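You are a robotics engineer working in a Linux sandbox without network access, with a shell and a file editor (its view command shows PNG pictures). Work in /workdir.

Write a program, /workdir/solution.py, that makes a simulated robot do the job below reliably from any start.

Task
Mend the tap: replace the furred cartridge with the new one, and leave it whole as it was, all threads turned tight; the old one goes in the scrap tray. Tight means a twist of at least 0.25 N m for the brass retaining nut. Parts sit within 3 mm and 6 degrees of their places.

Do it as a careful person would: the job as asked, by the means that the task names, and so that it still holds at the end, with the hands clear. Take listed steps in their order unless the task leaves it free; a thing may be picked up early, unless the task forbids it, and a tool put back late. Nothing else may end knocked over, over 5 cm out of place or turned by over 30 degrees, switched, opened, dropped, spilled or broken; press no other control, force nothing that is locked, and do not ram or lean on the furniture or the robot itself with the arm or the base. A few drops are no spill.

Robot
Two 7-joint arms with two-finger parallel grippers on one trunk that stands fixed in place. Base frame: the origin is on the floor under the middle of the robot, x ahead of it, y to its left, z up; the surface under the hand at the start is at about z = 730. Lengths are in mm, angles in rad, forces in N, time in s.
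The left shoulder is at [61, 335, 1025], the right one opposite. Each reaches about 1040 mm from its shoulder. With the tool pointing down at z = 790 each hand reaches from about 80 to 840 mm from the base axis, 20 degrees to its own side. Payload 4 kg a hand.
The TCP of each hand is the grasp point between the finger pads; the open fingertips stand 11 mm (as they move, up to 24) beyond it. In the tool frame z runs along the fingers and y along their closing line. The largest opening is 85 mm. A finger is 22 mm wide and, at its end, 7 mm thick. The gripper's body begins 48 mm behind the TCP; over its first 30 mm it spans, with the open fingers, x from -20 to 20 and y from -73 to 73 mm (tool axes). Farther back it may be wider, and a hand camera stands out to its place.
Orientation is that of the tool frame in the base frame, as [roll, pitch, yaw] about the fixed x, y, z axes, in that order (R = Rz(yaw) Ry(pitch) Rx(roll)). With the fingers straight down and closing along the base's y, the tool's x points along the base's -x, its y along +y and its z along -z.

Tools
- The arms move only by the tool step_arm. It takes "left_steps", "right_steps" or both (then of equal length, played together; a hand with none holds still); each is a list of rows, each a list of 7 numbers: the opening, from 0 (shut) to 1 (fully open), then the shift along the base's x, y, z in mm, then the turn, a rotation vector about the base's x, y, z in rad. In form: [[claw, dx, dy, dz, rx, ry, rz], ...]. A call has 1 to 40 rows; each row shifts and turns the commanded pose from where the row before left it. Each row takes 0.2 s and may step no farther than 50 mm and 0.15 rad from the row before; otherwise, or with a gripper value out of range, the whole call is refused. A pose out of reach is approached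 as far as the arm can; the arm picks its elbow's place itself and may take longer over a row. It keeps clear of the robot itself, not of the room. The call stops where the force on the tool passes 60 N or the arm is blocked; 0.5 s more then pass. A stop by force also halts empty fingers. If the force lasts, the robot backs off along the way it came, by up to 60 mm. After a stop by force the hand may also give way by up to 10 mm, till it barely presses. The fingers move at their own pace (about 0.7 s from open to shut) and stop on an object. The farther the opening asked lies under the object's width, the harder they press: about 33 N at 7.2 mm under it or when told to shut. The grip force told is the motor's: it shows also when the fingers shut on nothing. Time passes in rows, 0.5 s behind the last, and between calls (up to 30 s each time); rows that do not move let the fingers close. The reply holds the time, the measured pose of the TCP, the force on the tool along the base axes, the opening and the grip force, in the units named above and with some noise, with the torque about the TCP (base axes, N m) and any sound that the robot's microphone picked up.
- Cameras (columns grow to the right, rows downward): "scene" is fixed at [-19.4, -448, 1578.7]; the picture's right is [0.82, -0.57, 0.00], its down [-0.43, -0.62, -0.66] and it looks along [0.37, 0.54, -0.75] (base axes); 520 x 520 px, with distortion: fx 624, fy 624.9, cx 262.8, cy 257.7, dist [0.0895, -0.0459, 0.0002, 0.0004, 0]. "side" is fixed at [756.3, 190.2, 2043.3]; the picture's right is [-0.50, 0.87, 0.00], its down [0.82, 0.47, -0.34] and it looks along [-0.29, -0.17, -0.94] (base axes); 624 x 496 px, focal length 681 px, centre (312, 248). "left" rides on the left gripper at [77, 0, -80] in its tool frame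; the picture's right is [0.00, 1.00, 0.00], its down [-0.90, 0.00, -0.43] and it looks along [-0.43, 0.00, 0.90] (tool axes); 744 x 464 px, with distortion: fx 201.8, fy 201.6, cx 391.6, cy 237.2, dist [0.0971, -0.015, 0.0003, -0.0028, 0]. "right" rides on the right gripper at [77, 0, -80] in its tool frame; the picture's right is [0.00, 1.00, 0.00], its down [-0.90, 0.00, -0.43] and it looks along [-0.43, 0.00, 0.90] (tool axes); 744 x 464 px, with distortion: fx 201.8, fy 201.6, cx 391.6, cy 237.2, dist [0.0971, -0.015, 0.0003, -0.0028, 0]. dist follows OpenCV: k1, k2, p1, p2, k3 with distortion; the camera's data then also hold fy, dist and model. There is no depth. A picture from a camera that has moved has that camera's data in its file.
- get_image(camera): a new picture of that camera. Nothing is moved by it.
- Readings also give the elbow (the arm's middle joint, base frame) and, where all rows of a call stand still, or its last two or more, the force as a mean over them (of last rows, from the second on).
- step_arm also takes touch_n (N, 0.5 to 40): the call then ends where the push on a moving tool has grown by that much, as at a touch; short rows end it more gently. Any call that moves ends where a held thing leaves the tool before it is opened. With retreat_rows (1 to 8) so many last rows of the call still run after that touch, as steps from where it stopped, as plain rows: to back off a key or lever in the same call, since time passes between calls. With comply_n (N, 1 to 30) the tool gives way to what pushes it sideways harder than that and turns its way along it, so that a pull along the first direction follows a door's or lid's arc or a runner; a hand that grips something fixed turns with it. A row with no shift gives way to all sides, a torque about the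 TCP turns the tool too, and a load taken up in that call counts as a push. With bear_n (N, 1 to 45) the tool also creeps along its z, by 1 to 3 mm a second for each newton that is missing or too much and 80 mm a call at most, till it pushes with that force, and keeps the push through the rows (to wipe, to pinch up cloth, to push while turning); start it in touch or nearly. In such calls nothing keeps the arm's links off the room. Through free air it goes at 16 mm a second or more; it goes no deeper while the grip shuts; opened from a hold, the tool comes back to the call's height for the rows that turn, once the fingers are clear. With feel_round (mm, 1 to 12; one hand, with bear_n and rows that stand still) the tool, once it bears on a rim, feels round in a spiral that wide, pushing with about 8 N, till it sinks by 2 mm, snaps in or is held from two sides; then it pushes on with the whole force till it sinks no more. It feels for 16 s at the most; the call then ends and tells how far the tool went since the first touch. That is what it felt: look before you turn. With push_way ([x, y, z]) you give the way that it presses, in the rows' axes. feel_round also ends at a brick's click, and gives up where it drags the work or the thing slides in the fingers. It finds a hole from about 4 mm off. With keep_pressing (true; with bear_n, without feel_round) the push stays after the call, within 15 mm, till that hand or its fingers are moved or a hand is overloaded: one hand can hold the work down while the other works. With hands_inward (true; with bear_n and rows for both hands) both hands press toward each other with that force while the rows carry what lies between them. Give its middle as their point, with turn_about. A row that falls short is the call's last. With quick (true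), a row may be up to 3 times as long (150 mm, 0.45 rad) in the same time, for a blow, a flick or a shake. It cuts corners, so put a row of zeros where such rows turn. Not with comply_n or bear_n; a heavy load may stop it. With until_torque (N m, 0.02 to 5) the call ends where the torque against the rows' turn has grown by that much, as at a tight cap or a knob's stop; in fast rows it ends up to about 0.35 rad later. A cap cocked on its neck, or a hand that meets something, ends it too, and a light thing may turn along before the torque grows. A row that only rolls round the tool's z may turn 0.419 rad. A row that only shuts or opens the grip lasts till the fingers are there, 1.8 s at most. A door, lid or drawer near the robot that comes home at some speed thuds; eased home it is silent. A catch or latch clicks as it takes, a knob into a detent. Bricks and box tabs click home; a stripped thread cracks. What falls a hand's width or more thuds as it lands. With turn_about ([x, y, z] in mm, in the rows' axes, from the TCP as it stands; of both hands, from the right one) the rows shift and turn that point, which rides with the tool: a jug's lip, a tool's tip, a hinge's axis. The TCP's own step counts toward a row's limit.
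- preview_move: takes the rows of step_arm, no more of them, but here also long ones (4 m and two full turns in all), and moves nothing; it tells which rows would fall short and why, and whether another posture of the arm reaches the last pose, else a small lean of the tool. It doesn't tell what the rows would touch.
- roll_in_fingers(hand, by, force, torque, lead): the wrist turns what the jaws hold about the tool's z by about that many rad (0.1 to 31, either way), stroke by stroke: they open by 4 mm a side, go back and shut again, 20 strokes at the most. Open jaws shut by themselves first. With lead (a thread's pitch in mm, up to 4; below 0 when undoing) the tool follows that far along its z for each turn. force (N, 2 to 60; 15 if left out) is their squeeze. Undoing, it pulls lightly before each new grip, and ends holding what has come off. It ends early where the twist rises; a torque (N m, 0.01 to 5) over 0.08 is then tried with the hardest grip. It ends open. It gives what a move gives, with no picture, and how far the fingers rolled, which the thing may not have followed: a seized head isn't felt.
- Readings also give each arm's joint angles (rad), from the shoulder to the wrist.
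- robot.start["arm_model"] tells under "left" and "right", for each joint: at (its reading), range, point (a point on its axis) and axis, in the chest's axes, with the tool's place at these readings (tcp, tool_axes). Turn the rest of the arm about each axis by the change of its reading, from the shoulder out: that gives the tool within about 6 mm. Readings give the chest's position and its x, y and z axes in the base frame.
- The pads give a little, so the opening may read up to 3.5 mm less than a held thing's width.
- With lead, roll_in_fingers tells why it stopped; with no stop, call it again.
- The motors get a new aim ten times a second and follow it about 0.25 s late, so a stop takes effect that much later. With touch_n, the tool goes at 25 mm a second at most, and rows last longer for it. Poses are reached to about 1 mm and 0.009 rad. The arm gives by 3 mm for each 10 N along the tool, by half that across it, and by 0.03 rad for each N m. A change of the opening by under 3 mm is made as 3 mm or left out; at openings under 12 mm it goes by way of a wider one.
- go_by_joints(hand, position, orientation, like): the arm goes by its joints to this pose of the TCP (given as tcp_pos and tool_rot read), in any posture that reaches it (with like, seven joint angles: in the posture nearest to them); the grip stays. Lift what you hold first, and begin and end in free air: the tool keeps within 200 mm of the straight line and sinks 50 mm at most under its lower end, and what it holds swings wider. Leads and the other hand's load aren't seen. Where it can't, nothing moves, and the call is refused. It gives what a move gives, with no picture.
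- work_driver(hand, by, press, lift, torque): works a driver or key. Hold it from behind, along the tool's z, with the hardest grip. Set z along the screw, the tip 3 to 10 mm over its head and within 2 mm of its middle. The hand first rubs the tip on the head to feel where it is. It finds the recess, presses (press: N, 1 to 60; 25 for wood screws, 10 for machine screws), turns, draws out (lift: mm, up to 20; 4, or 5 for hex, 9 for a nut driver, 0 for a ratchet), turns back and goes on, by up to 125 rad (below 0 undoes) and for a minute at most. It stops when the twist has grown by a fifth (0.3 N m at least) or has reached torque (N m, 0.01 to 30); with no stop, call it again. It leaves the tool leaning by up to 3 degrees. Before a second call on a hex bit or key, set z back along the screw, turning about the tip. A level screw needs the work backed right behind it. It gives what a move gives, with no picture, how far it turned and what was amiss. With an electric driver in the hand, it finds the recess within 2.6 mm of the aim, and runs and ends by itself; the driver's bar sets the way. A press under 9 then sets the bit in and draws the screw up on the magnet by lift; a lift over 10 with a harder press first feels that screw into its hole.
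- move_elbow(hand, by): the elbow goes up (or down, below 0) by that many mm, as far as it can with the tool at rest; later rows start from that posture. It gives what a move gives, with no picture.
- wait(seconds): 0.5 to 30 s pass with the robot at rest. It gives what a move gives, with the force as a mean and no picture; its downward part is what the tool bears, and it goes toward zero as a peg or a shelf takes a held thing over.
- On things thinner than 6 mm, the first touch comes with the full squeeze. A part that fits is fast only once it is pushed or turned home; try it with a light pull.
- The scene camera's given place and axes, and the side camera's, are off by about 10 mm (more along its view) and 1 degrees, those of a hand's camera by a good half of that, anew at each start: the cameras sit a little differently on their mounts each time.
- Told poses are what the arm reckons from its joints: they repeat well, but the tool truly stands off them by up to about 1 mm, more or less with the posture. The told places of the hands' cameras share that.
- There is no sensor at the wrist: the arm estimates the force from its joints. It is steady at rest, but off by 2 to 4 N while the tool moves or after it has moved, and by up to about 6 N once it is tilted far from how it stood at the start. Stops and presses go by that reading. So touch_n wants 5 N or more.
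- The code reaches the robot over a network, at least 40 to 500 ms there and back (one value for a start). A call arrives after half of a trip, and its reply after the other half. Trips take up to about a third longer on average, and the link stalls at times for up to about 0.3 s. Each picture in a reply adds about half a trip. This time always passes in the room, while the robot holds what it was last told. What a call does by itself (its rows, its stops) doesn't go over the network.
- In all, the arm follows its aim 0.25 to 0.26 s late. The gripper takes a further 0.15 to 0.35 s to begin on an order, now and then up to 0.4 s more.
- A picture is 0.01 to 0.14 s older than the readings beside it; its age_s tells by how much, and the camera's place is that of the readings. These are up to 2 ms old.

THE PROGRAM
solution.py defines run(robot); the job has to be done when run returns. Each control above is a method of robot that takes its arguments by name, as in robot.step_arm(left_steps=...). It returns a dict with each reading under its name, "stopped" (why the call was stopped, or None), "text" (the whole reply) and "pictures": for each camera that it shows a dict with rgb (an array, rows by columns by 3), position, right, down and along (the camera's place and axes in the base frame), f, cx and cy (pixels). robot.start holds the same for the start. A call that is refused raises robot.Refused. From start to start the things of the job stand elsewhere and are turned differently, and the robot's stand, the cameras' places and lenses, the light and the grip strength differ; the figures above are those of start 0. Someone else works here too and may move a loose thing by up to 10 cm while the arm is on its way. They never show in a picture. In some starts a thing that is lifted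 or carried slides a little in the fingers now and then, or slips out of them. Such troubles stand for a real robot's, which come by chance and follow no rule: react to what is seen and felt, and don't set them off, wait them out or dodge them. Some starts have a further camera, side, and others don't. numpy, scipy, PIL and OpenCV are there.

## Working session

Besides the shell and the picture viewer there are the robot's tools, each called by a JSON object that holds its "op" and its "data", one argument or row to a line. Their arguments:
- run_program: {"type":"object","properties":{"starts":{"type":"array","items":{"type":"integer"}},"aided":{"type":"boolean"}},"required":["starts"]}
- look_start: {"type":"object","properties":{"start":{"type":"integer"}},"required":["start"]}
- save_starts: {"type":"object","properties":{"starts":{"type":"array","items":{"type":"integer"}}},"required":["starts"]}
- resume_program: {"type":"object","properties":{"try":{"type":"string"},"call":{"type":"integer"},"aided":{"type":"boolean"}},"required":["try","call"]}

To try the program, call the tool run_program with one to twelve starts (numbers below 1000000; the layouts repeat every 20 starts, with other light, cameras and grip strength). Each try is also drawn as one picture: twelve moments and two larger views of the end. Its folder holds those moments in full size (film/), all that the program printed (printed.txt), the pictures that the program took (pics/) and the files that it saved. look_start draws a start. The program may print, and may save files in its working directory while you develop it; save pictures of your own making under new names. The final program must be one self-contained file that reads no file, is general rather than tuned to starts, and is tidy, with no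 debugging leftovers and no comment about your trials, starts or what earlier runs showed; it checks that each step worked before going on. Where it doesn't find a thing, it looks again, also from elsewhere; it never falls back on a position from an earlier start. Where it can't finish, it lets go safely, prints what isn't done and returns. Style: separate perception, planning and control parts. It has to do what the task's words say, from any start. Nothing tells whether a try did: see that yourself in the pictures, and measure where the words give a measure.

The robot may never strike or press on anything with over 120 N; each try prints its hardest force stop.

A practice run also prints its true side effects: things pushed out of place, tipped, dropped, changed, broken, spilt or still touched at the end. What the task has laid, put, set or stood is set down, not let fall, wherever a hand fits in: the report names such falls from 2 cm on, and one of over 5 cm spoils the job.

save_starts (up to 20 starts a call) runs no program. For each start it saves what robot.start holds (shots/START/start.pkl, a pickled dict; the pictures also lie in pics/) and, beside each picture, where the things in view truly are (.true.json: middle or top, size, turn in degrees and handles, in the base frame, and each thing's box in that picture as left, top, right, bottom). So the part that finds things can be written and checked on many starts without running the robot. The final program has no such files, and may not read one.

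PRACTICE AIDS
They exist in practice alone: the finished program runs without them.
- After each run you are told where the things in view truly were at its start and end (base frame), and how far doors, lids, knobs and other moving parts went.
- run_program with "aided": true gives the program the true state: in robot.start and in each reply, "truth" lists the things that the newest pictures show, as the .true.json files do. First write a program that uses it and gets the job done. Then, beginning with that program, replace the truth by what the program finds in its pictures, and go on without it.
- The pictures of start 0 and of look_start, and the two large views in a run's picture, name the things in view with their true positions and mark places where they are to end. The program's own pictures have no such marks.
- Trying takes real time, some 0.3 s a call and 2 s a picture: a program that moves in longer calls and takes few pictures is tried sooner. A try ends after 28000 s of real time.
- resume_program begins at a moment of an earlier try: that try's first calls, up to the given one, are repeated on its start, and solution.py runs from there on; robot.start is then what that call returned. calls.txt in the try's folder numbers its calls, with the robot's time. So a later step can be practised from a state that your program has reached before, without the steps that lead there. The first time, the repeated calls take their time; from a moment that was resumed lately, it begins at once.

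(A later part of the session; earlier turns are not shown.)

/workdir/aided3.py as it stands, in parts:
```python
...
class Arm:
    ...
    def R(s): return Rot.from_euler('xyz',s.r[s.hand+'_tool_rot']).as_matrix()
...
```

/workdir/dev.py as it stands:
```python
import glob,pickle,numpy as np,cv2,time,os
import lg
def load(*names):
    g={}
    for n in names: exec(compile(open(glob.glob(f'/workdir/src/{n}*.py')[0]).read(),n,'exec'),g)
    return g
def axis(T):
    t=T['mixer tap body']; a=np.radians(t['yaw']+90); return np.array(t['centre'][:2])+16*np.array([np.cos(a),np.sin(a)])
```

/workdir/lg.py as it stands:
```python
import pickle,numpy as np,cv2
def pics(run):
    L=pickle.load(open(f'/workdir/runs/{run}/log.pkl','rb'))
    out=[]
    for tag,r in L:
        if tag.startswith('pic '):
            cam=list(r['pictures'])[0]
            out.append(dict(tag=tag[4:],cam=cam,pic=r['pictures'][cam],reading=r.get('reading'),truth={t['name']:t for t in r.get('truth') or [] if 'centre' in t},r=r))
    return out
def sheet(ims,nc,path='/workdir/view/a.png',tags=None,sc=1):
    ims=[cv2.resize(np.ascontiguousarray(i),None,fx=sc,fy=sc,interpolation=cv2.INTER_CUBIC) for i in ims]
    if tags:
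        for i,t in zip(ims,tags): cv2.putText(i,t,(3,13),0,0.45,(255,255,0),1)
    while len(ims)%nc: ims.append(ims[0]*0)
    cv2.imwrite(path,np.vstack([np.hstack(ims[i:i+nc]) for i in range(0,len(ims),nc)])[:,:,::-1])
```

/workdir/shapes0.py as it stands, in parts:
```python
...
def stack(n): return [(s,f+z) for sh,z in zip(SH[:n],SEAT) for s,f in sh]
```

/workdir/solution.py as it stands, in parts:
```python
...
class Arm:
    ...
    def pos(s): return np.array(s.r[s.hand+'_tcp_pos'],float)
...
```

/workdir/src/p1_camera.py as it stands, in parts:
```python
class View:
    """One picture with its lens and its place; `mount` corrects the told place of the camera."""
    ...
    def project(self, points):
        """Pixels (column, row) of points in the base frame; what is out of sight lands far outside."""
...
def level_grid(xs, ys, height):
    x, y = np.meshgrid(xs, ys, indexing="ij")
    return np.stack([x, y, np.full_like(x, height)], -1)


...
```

View /workdir/view/a.png

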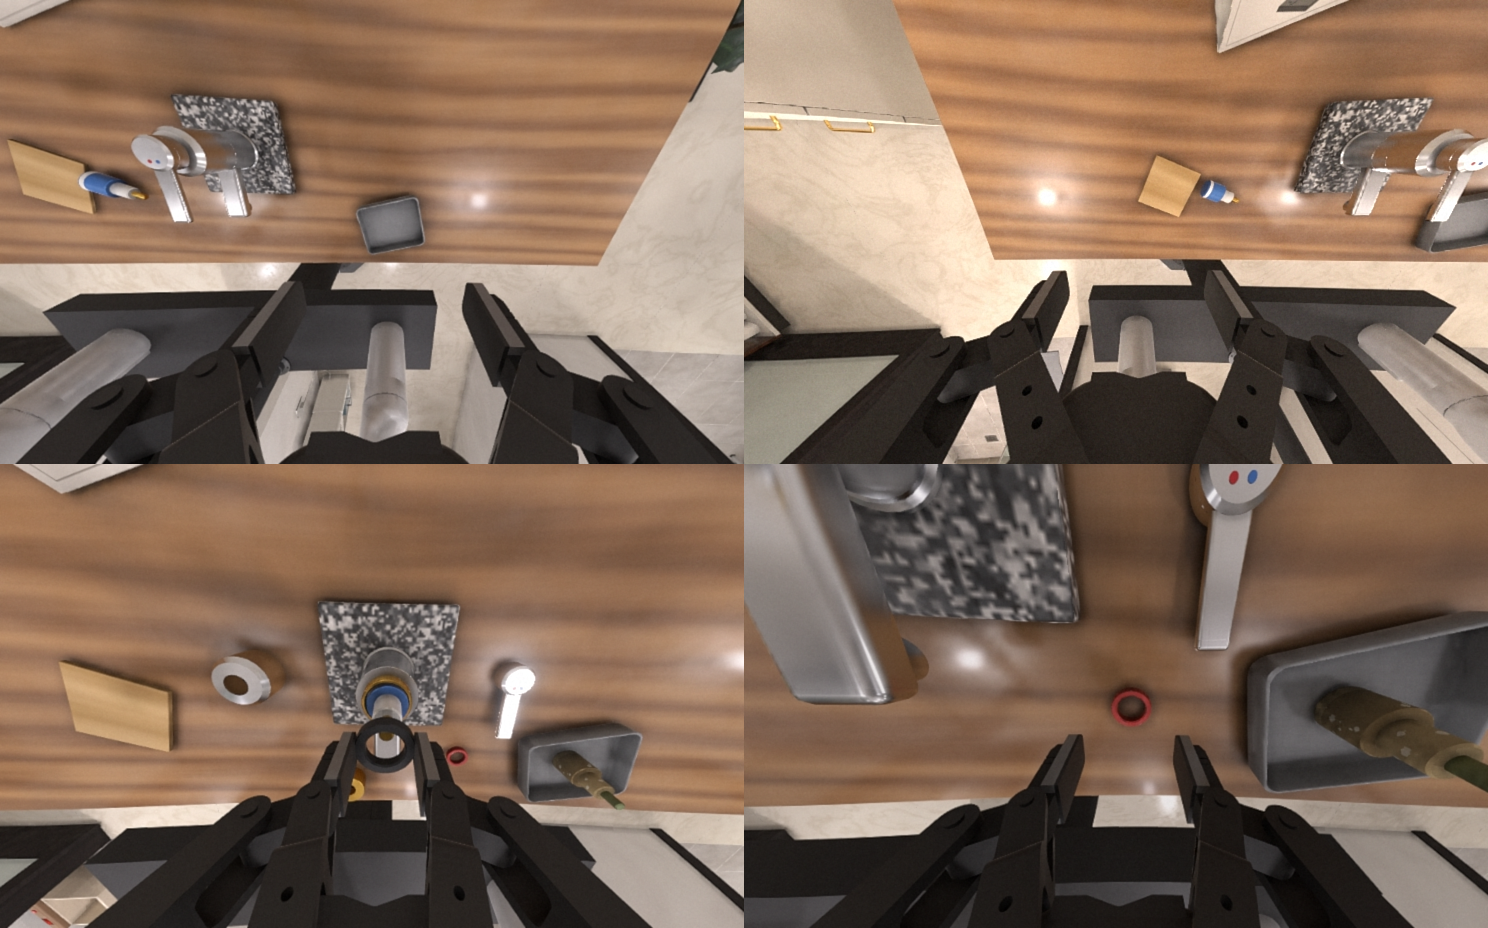

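```bash
cd /workdir; cat > t3.py <<'E'
from dev import *
import json
for s in range(20):
    T={}
    for f in glob.glob(f'shots/{s}/pics/*.true.json'):
        d=json.load(open(f)); d=d if isinstance(d,list) else d.get('things',d)
        for t in d:
            if 'centre' in t: T[t['name']]=t
    ax=axis(T); dl=np.hypot(ax[0]-60,ax[1]-335); dr=np.hypot(ax[0]-60,ax[1]+335)
    rel=lambda n:np.round(np.array(T[n]['centre'][:2])-ax).astype(int) if n in T else None
    print(s,ax.round(),T['mixer tap body']['yaw'],'L%.0f R%.0f'%(dl,dr),'cart',rel('new cartridge'),T['new cartridge']['centre'][2],'board',rel('spares board'),'tray',rel('scrap tray'),[ (n,rel(n),T[n]['size'],T[n]['yaw']) for n in T if 'leaf' in n])
S=pickle.load(open('shots/0/start.pkl','rb'))
for j in S['arm_model']['left']['joints']: print(j)
print({k:v for k,v in S['arm_model']['left'].items() if k!='joints'}); print(S.keys())
E
python3 t3.py; cat runs/019_start24/printed.txt | head -20
```

```text
0 [431. -20.] -90.0 L513 R487 cart [-122  252] 747.0 board [ -4 227] tray [ -24 -254] [('mixer tap leaflet', array([263, 111]), [420.0, 193.0, 265.0], -95.0)]
1 [581. -70.] -90.0 L660 R585 cart [-29 230] 769.0 board [ 11 333] tray [ -51 -263] []
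2 [531. -70.] -90.0 L621 R540 cart [-164  254] 769.0 board [-32 234] tray [ -26 -315] []
3 [581. -20.] -90.0 L630 R609 cart [-97 361] 747.0 board [-146  255] tray [ -97 -300] []
4 [631. -70.] -90.0 L700 R629 cart [-166  369] 769.0 board [-88 228] tray [-118 -306] []
5 [531. -70.] -90.0 L621 R540 cart [  6 263] 747.0 board [-107  286] tray [   0 -242] []
6 [431. -20.] -90.0 L513 R487 cart [-12 409] 769.0 board [-30 307] tray [-128 -316] [('mixer tap leaflet', array([ 288, -101]), [420.0, 193.0, 265.0], -82.0)]
7 [481.  80.] -90.0 L492 R591 cart [-107  322] 777.0 board [-75 316] tray [ -94 -313] [('mixer tap leaflet', array([300,  65]), [420.0, 193.0, 265.0], -100.0)]
8 [531.  80.] -90.0 L536 R628 cart [ 45 240] 769.0 board [-76 242] tray [ -66 -281] [('mixer tap leaflet', array([261, -43]), [420.0, 193.0, 265.0], -99.0)]
9 [ 531. -120.] -90.0 L655 R518 cart [-158  247] 769.0 board [-18 273] tray [  18 -310] [('mixer tap leaflet', array([247, 101]), [420.0, 193.0, 265.0], -93.0)]
10 [581. -20.] -90.0 L630 R609 cart [-164  291] 777.0 board [-103  266] tray [  28 -275] []
11 [481. -20.] -90.0 L551 R526 cart [-173  339] 769.0 board [ 28 228] tray [-144 -251] [('mixer tap leaflet', array([253, -97]), [420.0, 193.0, 265.0], -83.0)]
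12 [631.  30.] -90.0 L647 R678 cart [ 36 268] 769.0 board [-152  262] tray [ -89 -331] []
13 [ 481. -120.] -90.0 L620 R473 cart [ 53 390] 769.0 board [-71 335] tray [ -42 -275] [('mixer tap leaflet', array([294, -68]), [420.0, 193.0, 265.0], -99.0)]
14 [ 481. -120.] -90.0 L620 R473 cart [-100  230] 777.0 board [-81 260] tray [  20 -306] [('mixer tap leaflet', array([282, -14]), [420.0, 193.0, 265.0], -93.0)]
15 [531. -70.] -90.0 L621 R540 cart [-75 225] 747.0 board [-63 334] tray [-140 -269] [('mixer tap leaflet', array([296,  97]), [420.0, 193.0, 265.0], -74.0)]
16 [431. -70.] -90.0 L549 R456 cart [-122  255] 747.0 board [ -9 235] tray [ -41 -251] [('mixer tap leaflet', array([ 265, -128]), [420.0, 193.0, 265.0], -79.0)]
17 [581.  80.] -90.0 L580 R666 cart [-21 283] 777.0 board [ 11 306] tray [ -96 -307] []
18 [581. -20.] -90.0 L630 R609 cart [ 47 328] 769.0 board [-103  244] tray [ -90 -322] []
19 [481. -20.] -90.0 L551 R526 cart [-26 335] 777.0 board [  5 314] tray [ -17 -318] []
chrome tap lever
-5.0 -12.4 -16.0 -19.1 -19.6 -19.6 -18.9 -18.7 -18.0 -19.1 
   STOP t=85 [629.9, -72.6, 894.3] F [0.9, -0.8, -5.0] Tz 0.05 op 38.2 [ 0.5  0.9  0.3  0.9 -0.3  1.4 -0.3] stopped in row 2 (right hand): the arm was blocked; the commanded pose
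stopped in row 2 (right hand): the arm was blocked; the commanded pose is now the measured one
  !!MOVED chrome dome cover [629.0, -73.0, 845.0] [621.0, -227.0, 845.0] take chrome tap lever 87.5
  !!MOVED mixer tap body [613.0, -73.0, 783.0] [605.0, -227.0, 783.0] take chrome tap lever 87.5
      heard pop take chrome tap lever
   STOP t=88 [623.0, -227.8, 888.5] F [-1.9, 0.4, 2.9] Tz 0.01 op 38.2 [ 0.3  0.8  0.3  1.3 -0.2  1.1 -0. ] stopped in row 7 (right hand): the force on the tool passed its limit 
stopped in row 7 (right hand): the force on the tool passed its limit at 66 N (the readings are from after the stop); the commanded pose is now the measured one
  !!SLID chrome tap lever [-31.9   0.   13.3] [-33.1  -0.9   5.9] {'name': 'chrome tap lever', 'centre': [590.0, -227.0, 882.0], 'size': [38.0, 101.0, 26.0], 'yaw': -90.0, 'tilt': 0, 'foot_top_z': [869.0, 896.0]} take chrome tap lever
    t=88 [623.0, -227.8, 888.5] F [-1.9, 0.4, 2.9] Tz 0.01 op 38.2 [ 0.3  0.8  0.3  1.3 -0.2  1.1 -0. ] stopped in row 7 (right hand): the force on the tool passed its limit 
      heard snap take chrome tap lever
       chrome tap lever [589.0, -227.0, 881.0] -91.0 0
chrome dome cover
-3.5 -11.2       heard pop take chrome dome cover
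-16.3 
  !!MOVED chrome tap lever [589.0, -227.0, 881.0] [323.0, -133.0, 246.0] take chrome dome cover 105.2
      heard pop take chrome dome cover
  !!MOVED chrome tap lever [323.0, -133.0, 246.0] [341.0, -240.0, 129.0] pic lifted off chrome dome cover None
  !!MOVED chrome tap lever [341.0, -240.0, 129.0] [362.0, -282.0, 11.0] take chrome dome cover 107.8Traceback (most recent call last):
  File "/workdir/t3.py", line 13, in <module>
    for j in S['arm_model']['left']['joints']: print(j)
             ~~~~~~~~~~~~~~~~~~~~~~^^^^^^^^^^
KeyError: 'joints'
```

```bash
cd /workdir; python3 - <<'E'
import pickle,numpy as np
S=pickle.load(open('shots/0/start.pkl','rb'))
print(S['arm_model']['left']); print(S.keys())
E
cat runs/019_start24/calls.txt | head -20
```

```text
{'at': [0.12165, 0.30229, -0.48922, 1.29957, 0.13579, 1.57307, 2.54521], 'range': [[-3.05433, 3.05433], [-2.19911, 2.19911], [-3.05433, 3.05433], [0.03491, 2.53073], [-3.05433, 3.05433], [-2.04204, 2.04204], [-3.05433, 3.05433]], 'point': [[60.0, 330.0, -128.4], [60.7, 335.3, 0.0], [123.6, 334.1, 200.8], [182.3, 321.2, 402.6], [351.7, 199.7, 404.0], [439.6, 140.5, 404.3], [439.1, 139.7, 236.8]], 'axis': [[0.0, 0.0, -1.0], [0.1214, 0.9926, 0.0], [0.2955, -0.0361, 0.9546], [0.5525, 0.8217, -0.1399], [0.8301, -0.5577, 0.0026], [0.5577, 0.8301, -0.0047], [-0.0024, -0.004, -1.0]], 'slides': [False, False, False, False, False, False, False], 'tcp': [438.7, 139.1, 94.8], 'tool_axes': [[-1.0, -0.0048, 0.0024], [-0.0048, 1.0, -0.004], [-0.0024, -0.004, -1.0]]}
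dict_keys(['stopped', 'text', 'time_s', 'left_tcp_pos', 'left_tool_rot', 'left_ft_force', 'left_wrist_torque', 'left_opening', 'left_grasp_force', 'left_joint angles', 'left_elbow', 'right_tcp_pos', 'right_tool_rot', 'right_ft_force', 'right_wrist_torque', 'right_opening', 'right_grasp_force', 'right_joint angles', 'right_elbow', 'chest position', 'chest axes', 'pictures', 'arm_model'])
1 8.0 s go_by_joints
2 15.9 s go_by_joints
3 16.2 s get_image
4 16.5 s get_image
5 16.8 s get_image
6 19.5 s step_arm
7 19.7 s get_image
8 20.9 s step_arm
9 21.3 s get_image
10 23.7 s step_arm
11 23.9 s get_image
12 27.2 s step_arm
13 30.4 s step_arm
14 30.6 s get_image
15 35.0 s step_arm
16 35.2 s get_image
17 37.2 s step_arm
18 37.4 s get_image
19 40.1 s go_by_joints
20 43.3 s step_arm
```

```bash
cd /workdir; cat > t3.py <<'E'
from dev import *
globals().update(load('p0','p1'))
from scipy.spatial.transform import Rotation as Rot
ims=[]
def box(im,v,pos,R,lo,hi,c0,sc):
    import itertools
    C=np.array(list(itertools.product(*zip(lo,hi))),float); px=(v.project(pos+C@R.T)-c0+.5)*sc
    for i in range(8):
        for j in range(i):
            if (C[i]!=C[j]).sum()==1: cv2.line(im,tuple(px[i].astype(int)),tuple(px[j].astype(int)),(0,255,0),1)
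for s,cam,h in ((0,'scene','right'),(0,'side','left'),(1,'scene','right'),(2,'scene','right'),(3,'scene','right'),(5,'scene','right')):
    S=pickle.load(open(f'shots/{s}/start.pkl','rb'))
    if cam not in S['pictures']: continue
    v=View(S['pictures'][cam]); pos=np.array(S[h+'_tcp_pos']); R=Rot.from_euler('xyz',S[h+'_tool_rot']).as_matrix()
    c=v.project(np.array([pos-R[:,2]*80]))[0].astype(int); half=110; sc=2.2
    big=cv2.copyMakeBorder(S['pictures'][cam]['rgb'],300,300,300,300,0)
    im=cv2.resize(big[c[1]-half+300:c[1]+half+300,c[0]-half+300:c[0]+half+300],None,fx=sc,fy=sc,interpolation=cv2.INTER_CUBIC)
    im=(255*(im/255.)**0.55).astype(np.uint8)
    for lo,hi in (((-11,42,-26),(11,50,11)),((-11,-50,-26),(11,-42,11)),((-20,-73,-78),(20,73,-48)),((45,-30,-115),(100,30,-65)),((-60,-25,-100),(-38,25,-50))):
        box(im,v,pos,R,lo,hi,c-half,sc)
    ims.append(im)
lg.sheet(ims,3)
E
python3 t3.py
```

```text
(no output)
```

View /workdir/view/a.png

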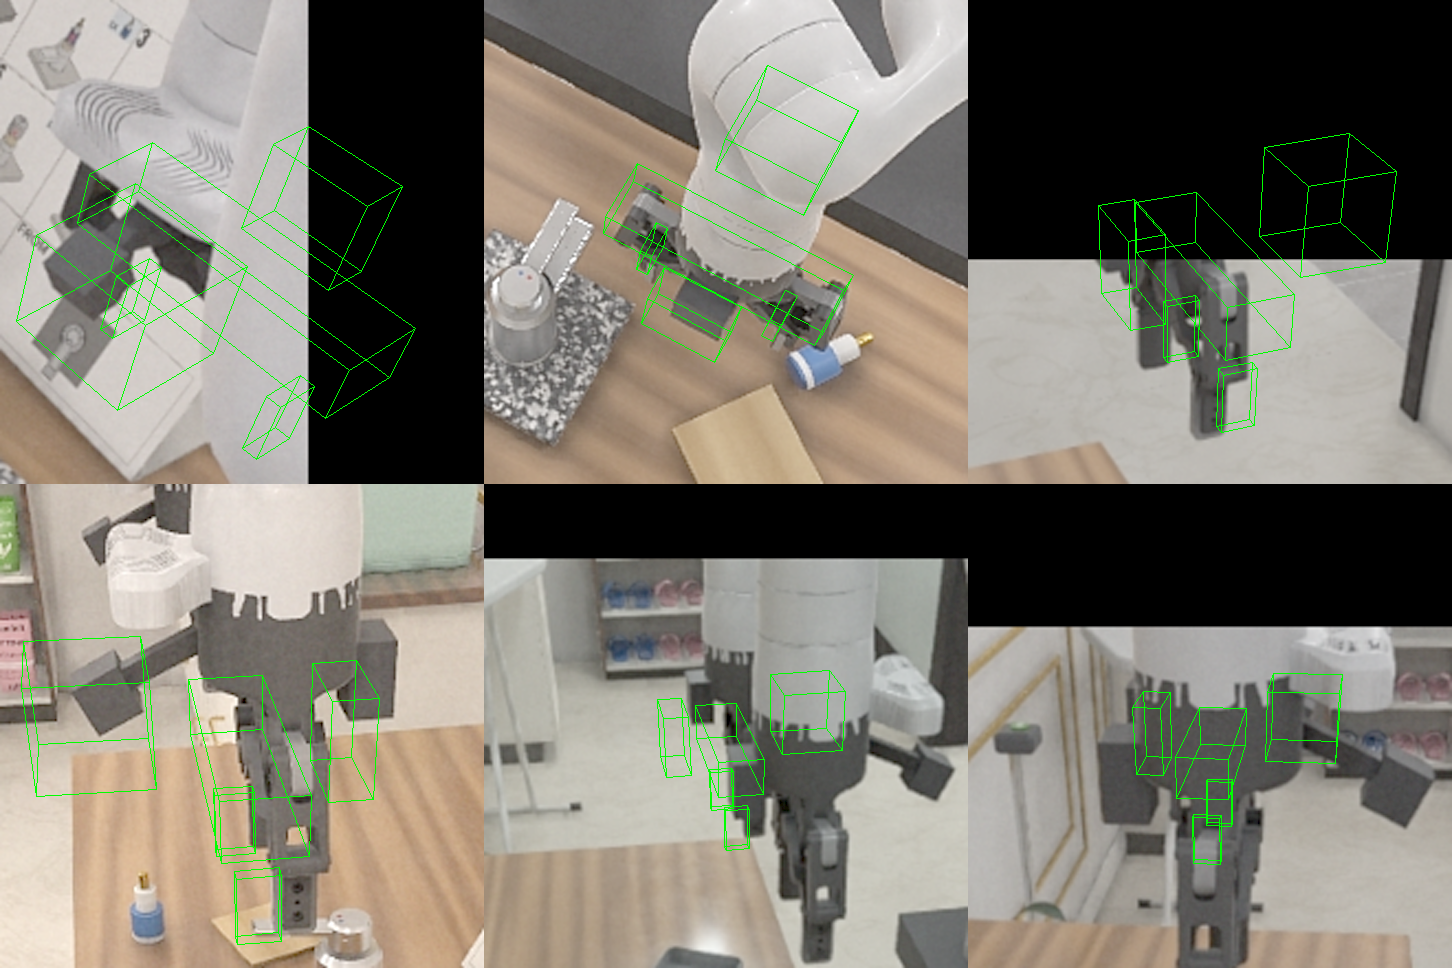

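```bash
cd /workdir; cat > src/p0_head.py <<'E'
import itertools
from dataclasses import dataclass

import cv2
import numpy as np
from scipy.optimize import least_squares
from scipy.spatial.transform import Rotation

UP = np.array([0.0, 0.0, 1.0])
FLIP = np.diag([1.0, -1.0, -1.0])


def turn(vector):
    """Rotation matrix (or matrices) of a rotation vector (or vectors)."""
    return Rotation.from_rotvec(np.asarray(vector, float)).as_matrix()


def turn_between(old, new):
    return Rotation.from_matrix(new @ old.T).as_rotvec()


def wrap(angle):
    return (angle + np.pi) % (2 * np.pi) - np.pi


def heading(vector):
    return np.arctan2(vector[1], vector[0])


def level(angle):
    """The level unit vector with that heading."""
    return np.array([np.cos(angle), np.sin(angle), 0.0])


class Pose:
    """A frame: its origin and, as columns, its axes."""

    def __init__(self, pos=(0, 0, 0), rot=np.eye(3)):
        self.pos, self.rot = np.array(pos, float), rot

    def __matmul__(self, inner):
        return Pose(self.outward(inner.pos), self.rot @ inner.rot)

    def inverse(self):
        return Pose(-self.pos @ self.rot, self.rot.T)

    def outward(self, points):
        return points @ self.rot.T + self.pos

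    def inward(self, points):
        return (points - self.pos) @ self.rot

    def shifted(self, shift):
        return Pose(self.pos + shift, self.rot)

    def raised(self, height):
        return self.shifted(UP * height)


def attitude(yaw, swing=np.zeros(3)):
    """Tool axes: fingers down, camera toward `yaw`, and all that swung about a level axis."""
    return turn(swing) @ turn(UP * yaw) @ FLIP


def yaw_and_swing(rot):
    """The inverse of `attitude`."""
    swing = np.cross(-UP, rot[:, 2])
    swing *= np.arccos(np.clip(-rot[2, 2], -1, 1)) / max(np.linalg.norm(swing), 1e-9)
    return heading(turn(-swing) @ rot[:, 0]), swing
E
cat > src/p2_shapes.py <<'E'
class Lathe:
    """A solid of revolution about z. Each corner (r, z, colour) gives the colour of the face after it."""

    FINE, MARGIN = 4, 40

    def __init__(self, *corners):
        self.corners = corners
        outline = np.array([corner[:2] for corner in corners], float) + [0, self.MARGIN]
        columns, rows = ((outline.max(0) + self.MARGIN) * self.FINE).astype(int)
        inside = cv2.fillPoly(np.zeros((rows, columns), np.uint8), [np.round(outline * self.FINE).astype(np.int32)], 1)
        self.depths = (cv2.distanceTransform(1 - inside, cv2.DIST_L2, 5)
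                       - cv2.distanceTransform(inside, cv2.DIST_L2, 5)) / self.FINE

    def distance(self, points):
        """From the surface, below 0 inside; no more than about MARGIN is told."""
        rows = np.clip((points[..., 2] + self.MARGIN) * self.FINE + 0.5, 0, self.depths.shape[0] - 1)
        columns = np.minimum(np.hypot(points[..., 0], points[..., 1]) * self.FINE + 0.5, self.depths.shape[1] - 1)
        return self.depths[rows.astype(int), columns.astype(int)]

    def skin(self):
        """Points all over the surface."""
        rings = []
        for (r, z, _), (r2, z2, _) in zip(self.corners, self.corners[1:] + self.corners[:1]):
            for share in np.arange(0, 1, 12 / np.hypot(r2 - r, z2 - z)):
                rings.append(circle(r + share * (r2 - r), z + share * (z2 - z), 8))
        return np.concatenate(rings)

    def marks(self, eye):
        """Points on edges with their directions, and points on faces with their colours."""
        edges, ways, dots, colours = [], [], [], []
        bearing, distance = heading(eye), np.hypot(eye[0], eye[1])
        for (r, z, colour), (r2, z2, _) in zip(self.corners, self.corners[1:] + self.corners[:1]):
            if r > 0:
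                edges += [circle(r, z, 2.5)]
                ways += [np.cross(UP, edges[-1]) / r]
            if r == r2 and z2 > z and distance > r:
                heights = np.arange(z + 1.5, z2 - 1, 2.5)[:, None]
                for angle in bearing + np.arccos(r / distance) * np.array([-1, 1]):
                    edges += [r * level(angle) + heights * UP]
                    ways += [np.tile(UP, (len(heights), 1))]
            if colour:
                count = int((r + r2) * np.hypot(r2 - r, z2 - z) / 8) + 1
                angles, share = np.arange(count) * 2.4, np.linspace(0.25, 0.75, count)
                radii = r + share * (r2 - r)
                dots += [np.c_[radii * np.cos(angles), radii * np.sin(angles), z + share * (z2 - z)]]
                colours += [colour] * count
        return edges, ways, dots, colours


class Block:
    """A box that spans the given ranges of x, y and z; `colour` is that of its top and bottom."""

    def __init__(self, xs, ys, zs, colour=None):
        self.low, self.high = np.sort(np.array([xs, ys, zs], float)).T
        self.colour = colour

    def distance(self, points):
        beyond = np.maximum(self.low - points, points - self.high)
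        return np.linalg.norm(np.maximum(beyond, 0), axis=-1) + np.minimum(beyond.max(-1), 0)

    def skin(self):
        spans = [np.linspace(a, b, int((b - a) / 14) + 2) for a, b in zip(self.low, self.high)]
        points = np.stack(np.meshgrid(*spans), -1).reshape(-1, 3)
        return points[self.distance(points) > -0.1]

    def marks(self, eye):
        edges, ways = [], []
        for axis, corner in itertools.product(range(3), itertools.product(*zip(self.low, self.high))):
            if corner[axis] == self.low[axis]:
                along = np.arange(3, self.high[axis] - self.low[axis] - 2, 2.5)[:, None]
                edges += [corner + along * np.eye(3)[axis]]
                ways += [np.tile(np.eye(3)[axis], (len(along), 1))]
        if not self.colour:
            return edges, ways, [], []
        spans = [np.linspace(a, b, int((b - a) ** 0.5) + 2)[1:-1] for a, b in zip(self.low[:2], self.high[:2])]
        dots = np.concatenate([level_grid(*spans, z).reshape(-1, 3) for z in (self.low[2], self.high[2])])
        return edges, ways, [dots], [self.colour] * len(dots)


def circle(radius, height, spacing):
    angles = np.linspace(0, 2 * np.pi, int(2 * np.pi * radius / spacing) + 1, endpoint=False)
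    return np.c_[radius * np.cos(angles), radius * np.sin(angles), np.full_like(angles, height)]


class Body:
    """Solids at a pose."""

    def __init__(self, solids, pose):
        self.solids, self.pose = solids, pose

    def distance(self, points):
        inner = self.pose.inward(points)
        return np.min([solid.distance(inner) for solid in self.solids], 0)

    def skin(self):
        return self.pose.outward(np.concatenate([solid.skin() for solid in self.solids]))


def fingertip(opening):
    """How far the fingertips stand beyond the TCP."""
    return np.sqrt(56.8 ** 2 - (opening / 2 - 5.44) ** 2) - 32.04


def hand_solids(opening):
    """The gripper, its camera and the wrist, in the tool frame."""
    half, tip = opening / 2, fingertip(opening)
    solids = [Block((-20, 20), (-45 - opening / 3, 45 + opening / 3), (-100, -48)),
              Block((-42, 42), (-45, 45), (-330, -75)), Block((-58, -20), (-20, 20), (-100, -58)),
              Block((35, 100), (-16, 16), (-125, -74)), Block((35, 88), (-46, 46), (-185, -140))]
    for side in (-1, 1):
        solids += [Block((-11, 11), (side * half, side * (half + 8)), (tip - 38, tip)),
                   Block((-16, 16), (side * half, side * (half + 24)), (-50, tip - 36))]
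    return solids
E
cat > src/p6_arm.py <<'E'
class Arm:
    """One arm: its readings and its elementary moves."""

    def __init__(self, robot, hand):
        self.robot, self.hand = robot, hand
        self.side = 1 if hand == "left" else -1
        self.shoulder = np.array([60, 335 * self.side, 1025.0])
        self.claw = 85.0
        self.read(robot.start)
        self.aim = self.pose

    def read(self, reply):
        self.reply = reply
        self.pose = Pose(reply[self.hand + "_tcp_pos"],
                         Rotation.from_euler("xyz", reply[self.hand + "_tool_rot"]).as_matrix())
        self.opening = reply[self.hand + "_opening"]
        self.force = np.array(reply[self.hand + "_ft_force"], float)
        self.twist = reply[self.hand + "_wrist_torque"][2]

    def bearing(self, pos):
        return heading(pos - self.shoulder)

    def sweep(self, start, end, pace=45.0):
        """Poses in steps that a row can make, from start to end, without winding the wrist up."""
        (yaw, swing), (yaw2, swing2) = yaw_and_swing(start.rot), yaw_and_swing(end.rot)
        yaw = self.bearing(start.pos) + wrap(yaw - self.bearing(start.pos))
        yaw2 = self.bearing(end.pos) + wrap(yaw2 - self.bearing(end.pos))
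        tilt = np.linalg.norm(swing2 - swing)
        count = int(max(np.linalg.norm(end.pos - start.pos) / pace, (abs(yaw2 - yaw) + tilt) / 0.14)) + 1
        return [Pose(start.pos + share * (end.pos - start.pos),
                     attitude(yaw + share * (yaw2 - yaw), swing + share * (swing2 - swing)))
                for share in np.arange(1, count + 1) / count]

    def rows(self, poses):
        return {self.hand + "_steps": [
            [self.claw / 85, *map(float, new.pos - old.pos), *map(float, turn_between(old.rot, new.rot))]
            for old, new in zip([self.aim] + poses, poses)]}

    def step(self, poses, **limits):
        """Play these poses as rows; False where the call was stopped."""
        for first in range(0, len(poses), 40):
            batch = poses[first:first + 40]
            self.read(self.robot.step_arm(**self.rows(batch), **limits))
            miss = self.pose.pos - batch[-1].pos
            if self.reply["stopped"] or np.linalg.norm(miss) > 2:
                self.aim = self.pose
            else:
                self.aim = Pose(batch[-1].pos + 0.4 * miss, self.pose.rot)
            if self.reply["stopped"]:
                return False
        return True

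    def move(self, *poses, pace=45.0, **limits):
        legs = zip((self.aim,) + poses, poses)
        return self.step([pose for start, end in legs for pose in self.sweep(start, end, pace)], **limits)

    def shift(self, by, pace=45.0, **limits):
        return self.move(self.aim.shifted(by), pace=pace, **limits)

    def roll(self, angle, rise=0.0, **limits):
        """Turn about the tool's z, anticlockwise as seen from above."""
        count = int(abs(angle) / 0.4) + 1
        return self.step([Pose(self.aim.pos + UP * rise * share, self.aim.rot @ turn(-UP * angle * share))
                          for share in np.arange(1, count + 1) / count], **limits)

    def grip(self, opening):
        self.claw = opening
        self.step([self.aim])

    def give(self, force):
        """The shift of the aim that makes the springy arm push with this force."""
        along = self.pose.rot[:, 2]
        return 0.15 * (force + along * (force @ along))

    def go_by_joints(self, pos, yaw=0.0):
        """To a pose with the fingers down, in the posture that has the elbow up and the wrist unwound."""
        bearing = self.bearing(pos)
        like = [-self.side * bearing, 0.4, 0, 1.5, 0, 1.25, self.side * wrap(bearing - yaw)]
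        self.read(self.robot.go_by_joints(hand=self.hand, position=[float(v) for v in pos],
                                          orientation=[np.pi, 0.0, float(yaw)], like=[float(v) for v in like]))
        self.aim = self.pose
E
cat > exp3_body.py <<'E'
import pickle
LOG=[]; T={}
class Spy:
    def __init__(s,robot): s.r=robot; s.start=robot.start; s.Refused=robot.Refused; s.tag=''; s.last=robot.start; s.note(robot.start,'start')
    def note(s,r,tag):
        for t in r.get('truth') or []:
            if 'centre' in t: T[t['name']]=t
        LOG.append((tag,{k:v for k,v in r.items() if k!='text'}))
    def __getattr__(s,n):
        def f(**kw):
            r=dict(getattr(s.r,n)(**kw))
            if n=='get_image': r['reading']={k:v for k,v in s.last.items() if k!='pictures'}; s.note(r,'pic '+s.tag)
            elif n!='preview_move': s.last=r; s.note(r,s.tag)
            return r
        return f
OUT=[]
def P(*a): OUT.append(' '.join(str(x) for x in a))
def c(n): return np.array(T[n]['centre'],float)
def axis():
    t=T['mixer tap body']; a=np.radians(t['yaw']+90); return np.array([*t['centre'][:2],0])+16*level(a)
def show(n): t=T[n]; return (n[-8:],t['centre'],t['yaw'],t['tilt'],t['foot_top_z'])
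PT={'chrome tap lever':(868,25.5,38,60),'chrome dome cover':(822,38,58,80),'red limiter ring':(851,25.5,31,52),'brass retaining nut':(826,27,50,70),'black pressure ring':(839,25,34,55),'furred cartridge':(802,65,22,50)}
def pic(R,A,tag): R.tag=tag; R.get_image(camera=A.hand)
def job(R):
    rng=np.random.default_rng(int(abs(R.start['left_tcp_pos'][0]*10)))
    L,Rr=Arm(R,'left'),Arm(R,'right')
    for a in (Rr,L): a.go_by_joints(np.array([480,a.side*335,1080.]))
    for a in (Rr,L): pic(R,a,'ready')
    ax=axis(); A,H=sorted((L,Rr),key=lambda a:np.linalg.norm((ax-a.shoulder)[:2]))
    U=attitude(0)
    for a in (H,A):
        d=(ax-a.shoulder)*[1,1,0]; p=ax-d*max(0,1-640/np.linalg.norm(d)); az=a.bearing(p)
        for q,yaw in ((p+[0,0,1020],0),(p+[0,0,930],0),(p+[0,0,940],az+1.6),(p+[0,0,940],az-1.6),(p+[-50,a.side*110,930],0),(p+[-90,-a.side*40,930],0)):
            a.move(Pose(q,attitude(yaw))); pic(R,a,'cal')
        if a is H: a.move(Pose([480,a.side*335,1080.],U))
    A.go_by_joints(ax+[-60,0,950]); H.go_by_joints(H.pose.pos)
    # holder
    H.claw=0; rot=attitude(0,[-H.side*0.55,0,0]); tip=ax+[-46,H.side*48,750]; tcp=tip-rot[:,2]*24.8
    H.move(Pose(tcp+[0,H.side*60,200],rot),Pose(tcp+[0,0,14],rot)); P('holder',H.hand,H.pose.pos,np.round(H.reply[H.hand+'_joint angles'],1),H.reply['stopped'])
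    H.shift(-UP*20,pace=3,touch_n=6); P(' touch',H.pose.pos,H.force,H.reply['stopped'])
    H.shift(H.give(-UP*16)); P(' press',H.pose.pos,H.force,show('mixer tap body'))
    R.tag='holder'; R.get_image(camera='scene')
    spots=[ax+[x,A.side*y,0] for x,y in((0,150),(-110,130),(-170,40),(-170,170),(-180,-70))]
    for i,name in enumerate(PT):
        foot,h,w,op=PT[name]; A.claw=op; ax=axis()
        if i<2:
            lean=0.66; rot=attitude(0,[0,-lean,0]); g=Pose(ax+[0,0,(884,847)[i]]-rot[:,2]*(14,10)[i],rot)
            A.move(Pose(g.pos+[0,0,75],rot)); pic(R,A,'ontap lean '+name); A.move(g.raised(10),g,pace=25); P(name,A.pose.pos,np.round(A.reply[A.hand+'_joint angles'],1),A.reply['stopped'],'reach' in A.reply['text'])
            R.tag='both'; R.get_image(camera='scene')
            A.grip(0); pic(R,A,'lean gripped '+name); o=''
            for k in range(14):
                A.shift(A.give(UP*8)); o+='%s@%.1f '%(np.round(A.force).astype(int),A.pose.pos[2]-g.pos[2])
                if A.reply.get('heard'): break
            P('  ',o,A.reply.get('heard'),A.opening,'holder',A.reply[H.hand+'_ft_force'],A.reply[A.hand+'_grasp_force']); P('  ',show(name),show('mixer tap body'))
            if not A.reply.get('heard'): return
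            A.move(Pose(g.pos+[0,0,888-foot],rot),pace=15); pic(R,A,'lean lifted '+name); P('  ',show(name))
            if i==1:
                H.read(A.reply); H.aim=H.pose; H.shift(UP*20); H.move(Pose(H.aim.pos+[0,H.side*60,200],H.aim.rot),Pose([420,H.side*400,1080.],U))
        else:
            A.move(Pose([*A.aim.pos[:2],940],U),Pose(ax+[0,0,940],U)); pic(R,A,'ontap '+name)
            yaw=A.bearing(ax)-2.1 if 'nut' in name else 0
            g=Pose(ax+[0,0,foot+h],attitude(yaw)); A.move(g.raised(40),g.raised(10),g)
            if 'nut' in name:
                for k in range(6):
                    A.grip(0); A.roll(4.2 if k<5 else 2.1,1.0 if k<5 else 0)
                    if k<5: A.grip(op); A.roll(-4.2); A.move(Pose(ax+[0,0,A.aim.pos[2]],A.aim.rot))
            A.grip(0); A.shift(UP*(888-foot),pace=15)
        q=spots[i] if i<5 else ax+[-60,-A.side*150,0]
        A.move(Pose([*q[:2],A.aim.pos[2]+10],attitude(rng.uniform(-.5,.5),[*rng.uniform(-.25,.25,2),0]) if i>1 else attitude(0,[rng.uniform(-.4,.4),rng.uniform(-.9,0),0])))
        A.grip(op); A.step([A.aim]*5); pic(R,A,'dropped '+name); P('  drop',show(name),np.round(c(name)-q)[:2])
    A.claw=70
    A.go_by_joints(np.array([480,A.side*335,1080.]))
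    for a in (A,H):
        a.move(Pose([480,a.side*335,1080.],U)); pic(R,a,'survey')
    for name in PT:
        p=c(name)
        if p[2]<700: continue
        a=min((L,Rr),key=lambda a:np.linalg.norm((p-a.shoulder)[:2])); o=L if a is Rr else Rr
        if abs(o.pose.pos[1])<300: o.move(Pose([*o.aim.pos[:2],950],U),Pose([480,o.side*335,1080.],U))
        if not 300<np.linalg.norm((p-a.shoulder)[:2])<680: continue
        a.claw=70; a.move(Pose([*a.aim.pos[:2],950],U),Pose([*p[:2],950],U)); pic(R,a,'high '+name)
        if np.linalg.norm((p-axis())[:2])>140: a.move(Pose([*p[:2],850],U)); pic(R,a,'low '+name)
def run(robot):
    import traceback
    try: job(Spy(robot))
    except Exception as e: P(traceback.format_exc())
    pickle.dump(LOG,open('log.pkl','wb')); open('out.txt','w').write('\n'.join(OUT))
E
cat src/p0* src/p1* src/p2* src/p6* exp3_body.py > solution.py; python3 - <<'E'
exec(open('/workdir/solution.py').read())
print(attitude(0,[0,-.66,0])[:,2],attitude(0,[-.55,0,0])[:,2])
print(yaw_and_swing(attitude(1,[.2,-.66,0])))
E
```

```text
[ 0.61311685  0.         -0.78999223] [ 0.         -0.52268723 -0.85252452]
(np.float64(1.0), array([ 0.2 , -0.66,  0.  ]))
```

{"op": "run_program", "data": {
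  "starts": [24,32,37,26,43,50,47,56],
  "aided": true
}}

```text
start 24: the program ran to its end; ended at 272 s after 162 calls; force stops 0; side effects: mt limiter on the floor; mt furred was dropped, not set down; mt lever was dropped, not set down; mt nut was dropped, not set down; picture: runs/020_start24/film.png
truly, at the start (base frame, mm): new cartridge middle [465.0, 299.0, 769.0], turned 154.0 degrees; chrome dome cover middle [631.0, -70.0, 845.0], turned -90.0 degrees; chrome tap lever middle [600.0, -70.0, 881.0], turned -90.0 degrees; scrap tray top [513.0, -376.0, 734.0], turned -56.0 degrees; scrap tray middle [513.0, -376.0, 744.0], turned -56.0 degrees; mixer tap body middle [615.0, -70.0, 783.0], turned -90.0 degrees; spares board middle [543.0, 158.0, 734.0], turned -80.0 degrees
truly, at the end (base frame, mm): new cartridge middle [465.0, 299.0, 769.0], turned 154.0 degrees; black pressure ring middle [470.0, -21.0, 734.0], turned 83.0 degrees; red limiter ring middle [371.0, 1298.0, 15.0], turned -87.0 degrees; brass retaining nut middle [469.0, -246.0, 742.0], turned 120.0 degrees; chrome dome cover middle [512.0, -204.0, 752.0], turned -89.0 degrees; chrome tap lever middle [583.0, -261.0, 741.0], turned -3.0 degrees; furred cartridge middle [838.0, 170.0, 748.0], turned 9.0 degrees; scrap tray top [513.0, -376.0, 734.0], turned -56.0 degrees; scrap tray middle [513.0, -376.0, 744.0], turned -56.0 degrees; spares board middle [543.0, 158.0, 734.0], turned -80.0 degrees; mixer tap body middle [615.0, -72.0, 783.0], turned -91.0 degrees

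start 32: the program ran to its end; ended at 236 s after 129 calls; force stops 0; side effects: mt dome on the floor; picture: runs/020_start32/film.png
truly, at the start (base frame, mm): new cartridge middle [667.0, 298.0, 769.0], turned 144.0 degrees; chrome dome cover middle [631.0, 30.0, 845.0], turned -90.0 degrees; chrome tap lever middle [600.0, 30.0, 881.0], turned -90.0 degrees; scrap tray top [542.0, -301.0, 734.0], turned -91.0 degrees; spares board middle [479.0, 292.0, 734.0], turned -87.0 degrees; mixer tap body middle [615.0, 30.0, 783.0], turned -90.0 degrees; scrap tray middle [542.0, -301.0, 744.0], turned -91.0 degrees
truly, at the end (base frame, mm):

start 37: the program ran to its end; ended at 242 s after 128 calls; force stops 0; side effects: none; picture: runs/020_start37/film.png
truly, at the start (base frame, mm): new cartridge middle [560.0, 363.0, 777.0], turned 6.0 degrees; chrome dome cover middle [581.0, 80.0, 845.0], turned -90.0 degrees; chrome tap lever middle [550.0, 80.0, 881.0], turned -90.0 degrees; scrap tray top [485.0, -227.0, 734.0], turned -114.0 degrees; scrap tray middle [485.0, -227.0, 744.0], turned -114.0 degrees; mixer tap body middle [565.0, 80.0, 783.0], turned -90.0 degrees
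truly, at the end (base frame, mm):

start 26: the program ran to its end; ended at 217 s after 123 calls; force stops 0; side effects: mt dome is still touched; picture: runs/020_start26/film.png
truly, at the start (base frame, mm): new cartridge middle [419.0, 389.0, 769.0], turned -72.0 degrees; chrome dome cover middle [431.0, -20.0, 845.0], turned -90.0 degrees; chrome tap lever middle [400.0, -20.0, 881.0], turned -90.0 degrees; scrap tray top [303.0, -336.0, 734.0], turned -86.0 degrees; scrap tray middle [303.0, -336.0, 744.0], turned -86.0 degrees; mixer tap body middle [415.0, -20.0, 783.0], turned -90.0 degrees; spares board middle [401.0, 287.0, 734.0], turned -105.0 degrees; mixer tap leaflet middle [719.0, -120.0, 863.0], turned -82.0 degrees
truly, at the end (base frame, mm):

start 43: the program ran to its end; ended at 214 s after 124 calls; force stops 0; side effects: mt dome on the floor; picture: runs/020_start43/film.png
truly, at the start (base frame, mm): new cartridge middle [484.0, 341.0, 747.0], turned -38.0 degrees; chrome dome cover middle [581.0, -20.0, 845.0], turned -90.0 degrees; chrome tap lever middle [550.0, -20.0, 881.0], turned -90.0 degrees; scrap tray top [484.0, -320.0, 734.0], turned -116.0 degrees; spares board middle [435.0, 235.0, 734.0], turned -128.0 degrees; mixer tap body middle [565.0, -20.0, 783.0], turned -90.0 degrees; scrap tray middle [484.0, -320.0, 744.0], turned -116.0 degrees
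truly, at the end (base frame, mm):

start 50: the program ran to its end; ended at 275 s after 157 calls; force stops 0; side effects: mt dome on the floor; mt furred was dropped, not set down; mt nut was dropped, not set down; mt lever was dropped, not set down; picture: runs/020_start50/film.png
truly, at the start (base frame, mm): new cartridge middle [417.0, 271.0, 777.0], turned 142.0 degrees; chrome dome cover middle [581.0, -20.0, 845.0], turned -90.0 degrees; chrome tap lever middle [550.0, -20.0, 881.0], turned -90.0 degrees; scrap tray top [609.0, -295.0, 734.0], turned -89.0 degrees; spares board middle [478.0, 246.0, 734.0], turned -69.0 degrees; mixer tap body middle [565.0, -20.0, 783.0], turned -90.0 degrees; scrap tray middle [609.0, -295.0, 744.0], turned -89.0 degrees
truly, at the end (base frame, mm): new cartridge middle [417.0, 271.0, 777.0], turned 142.0 degrees; black pressure ring middle [401.0, 77.0, 734.0], turned 88.0 degrees; red limiter ring middle [397.0, -52.0, 734.0], turned -70.0 degrees; brass retaining nut middle [491.0, -137.0, 742.0], turned 143.0 degrees; chrome dome cover middle [-4.0, -894.0, 29.0], turned -51.0 degrees; chrome tap lever middle [525.0, -265.0, 746.0], turned 48.0 degrees; furred cartridge middle [433.0, 96.0, 748.0], turned 153.0 degrees; scrap tray top [620.0, -340.0, 734.0], turned -76.0 degrees; spares board middle [478.0, 246.0, 734.0], turned -69.0 degrees; mixer tap body middle [565.0, -20.0, 783.0], turned -90.0 degrees; scrap tray middle [620.0, -340.0, 744.0], turned -76.0 degrees

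start 47: the program ran to its end; ended at 237 s after 150 calls; force stops 0; side effects: mt dome on the floor; mt furred was dropped, not set down; picture: runs/020_start47/film.png
truly, at the start (base frame, mm): new cartridge middle [374.0, 402.0, 777.0], turned -66.0 degrees; chrome dome cover middle [481.0, 80.0, 845.0], turned -90.0 degrees; chrome tap lever middle [450.0, 80.0, 881.0], turned -90.0 degrees; scrap tray top [387.0, -233.0, 734.0], turned -97.0 degrees; spares board middle [406.0, 396.0, 734.0], turned -100.0 degrees; mixer tap body middle [465.0, 80.0, 783.0], turned -90.0 degrees; scrap tray middle [387.0, -233.0, 744.0], turned -97.0 degrees; mixer tap leaflet middle [781.0, 145.0, 863.0], turned -100.0 degrees
truly, at the end (base frame, mm):

start 56: the program ran to its end; ended at 243 s after 154 calls; force stops 0; side effects: mt furred was dropped, not set down; picture: runs/020_start56/film.png
truly, at the start (base frame, mm): new cartridge middle [309.0, 185.0, 747.0], turned 67.0 degrees; chrome dome cover middle [431.0, -70.0, 845.0], turned -90.0 degrees; chrome tap lever middle [400.0, -70.0, 881.0], turned -90.0 degrees; scrap tray top [390.0, -321.0, 734.0], turned -110.0 degrees; scrap tray middle [390.0, -321.0, 744.0], turned -110.0 degrees; spares board middle [422.0, 165.0, 734.0], turned -111.0 degrees; mixer tap leaflet middle [696.0, -198.0, 863.0], turned -79.0 degrees; mixer tap body middle [415.0, -70.0, 783.0], turned -90.0 degrees
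truly, at the end (base frame, mm):
```

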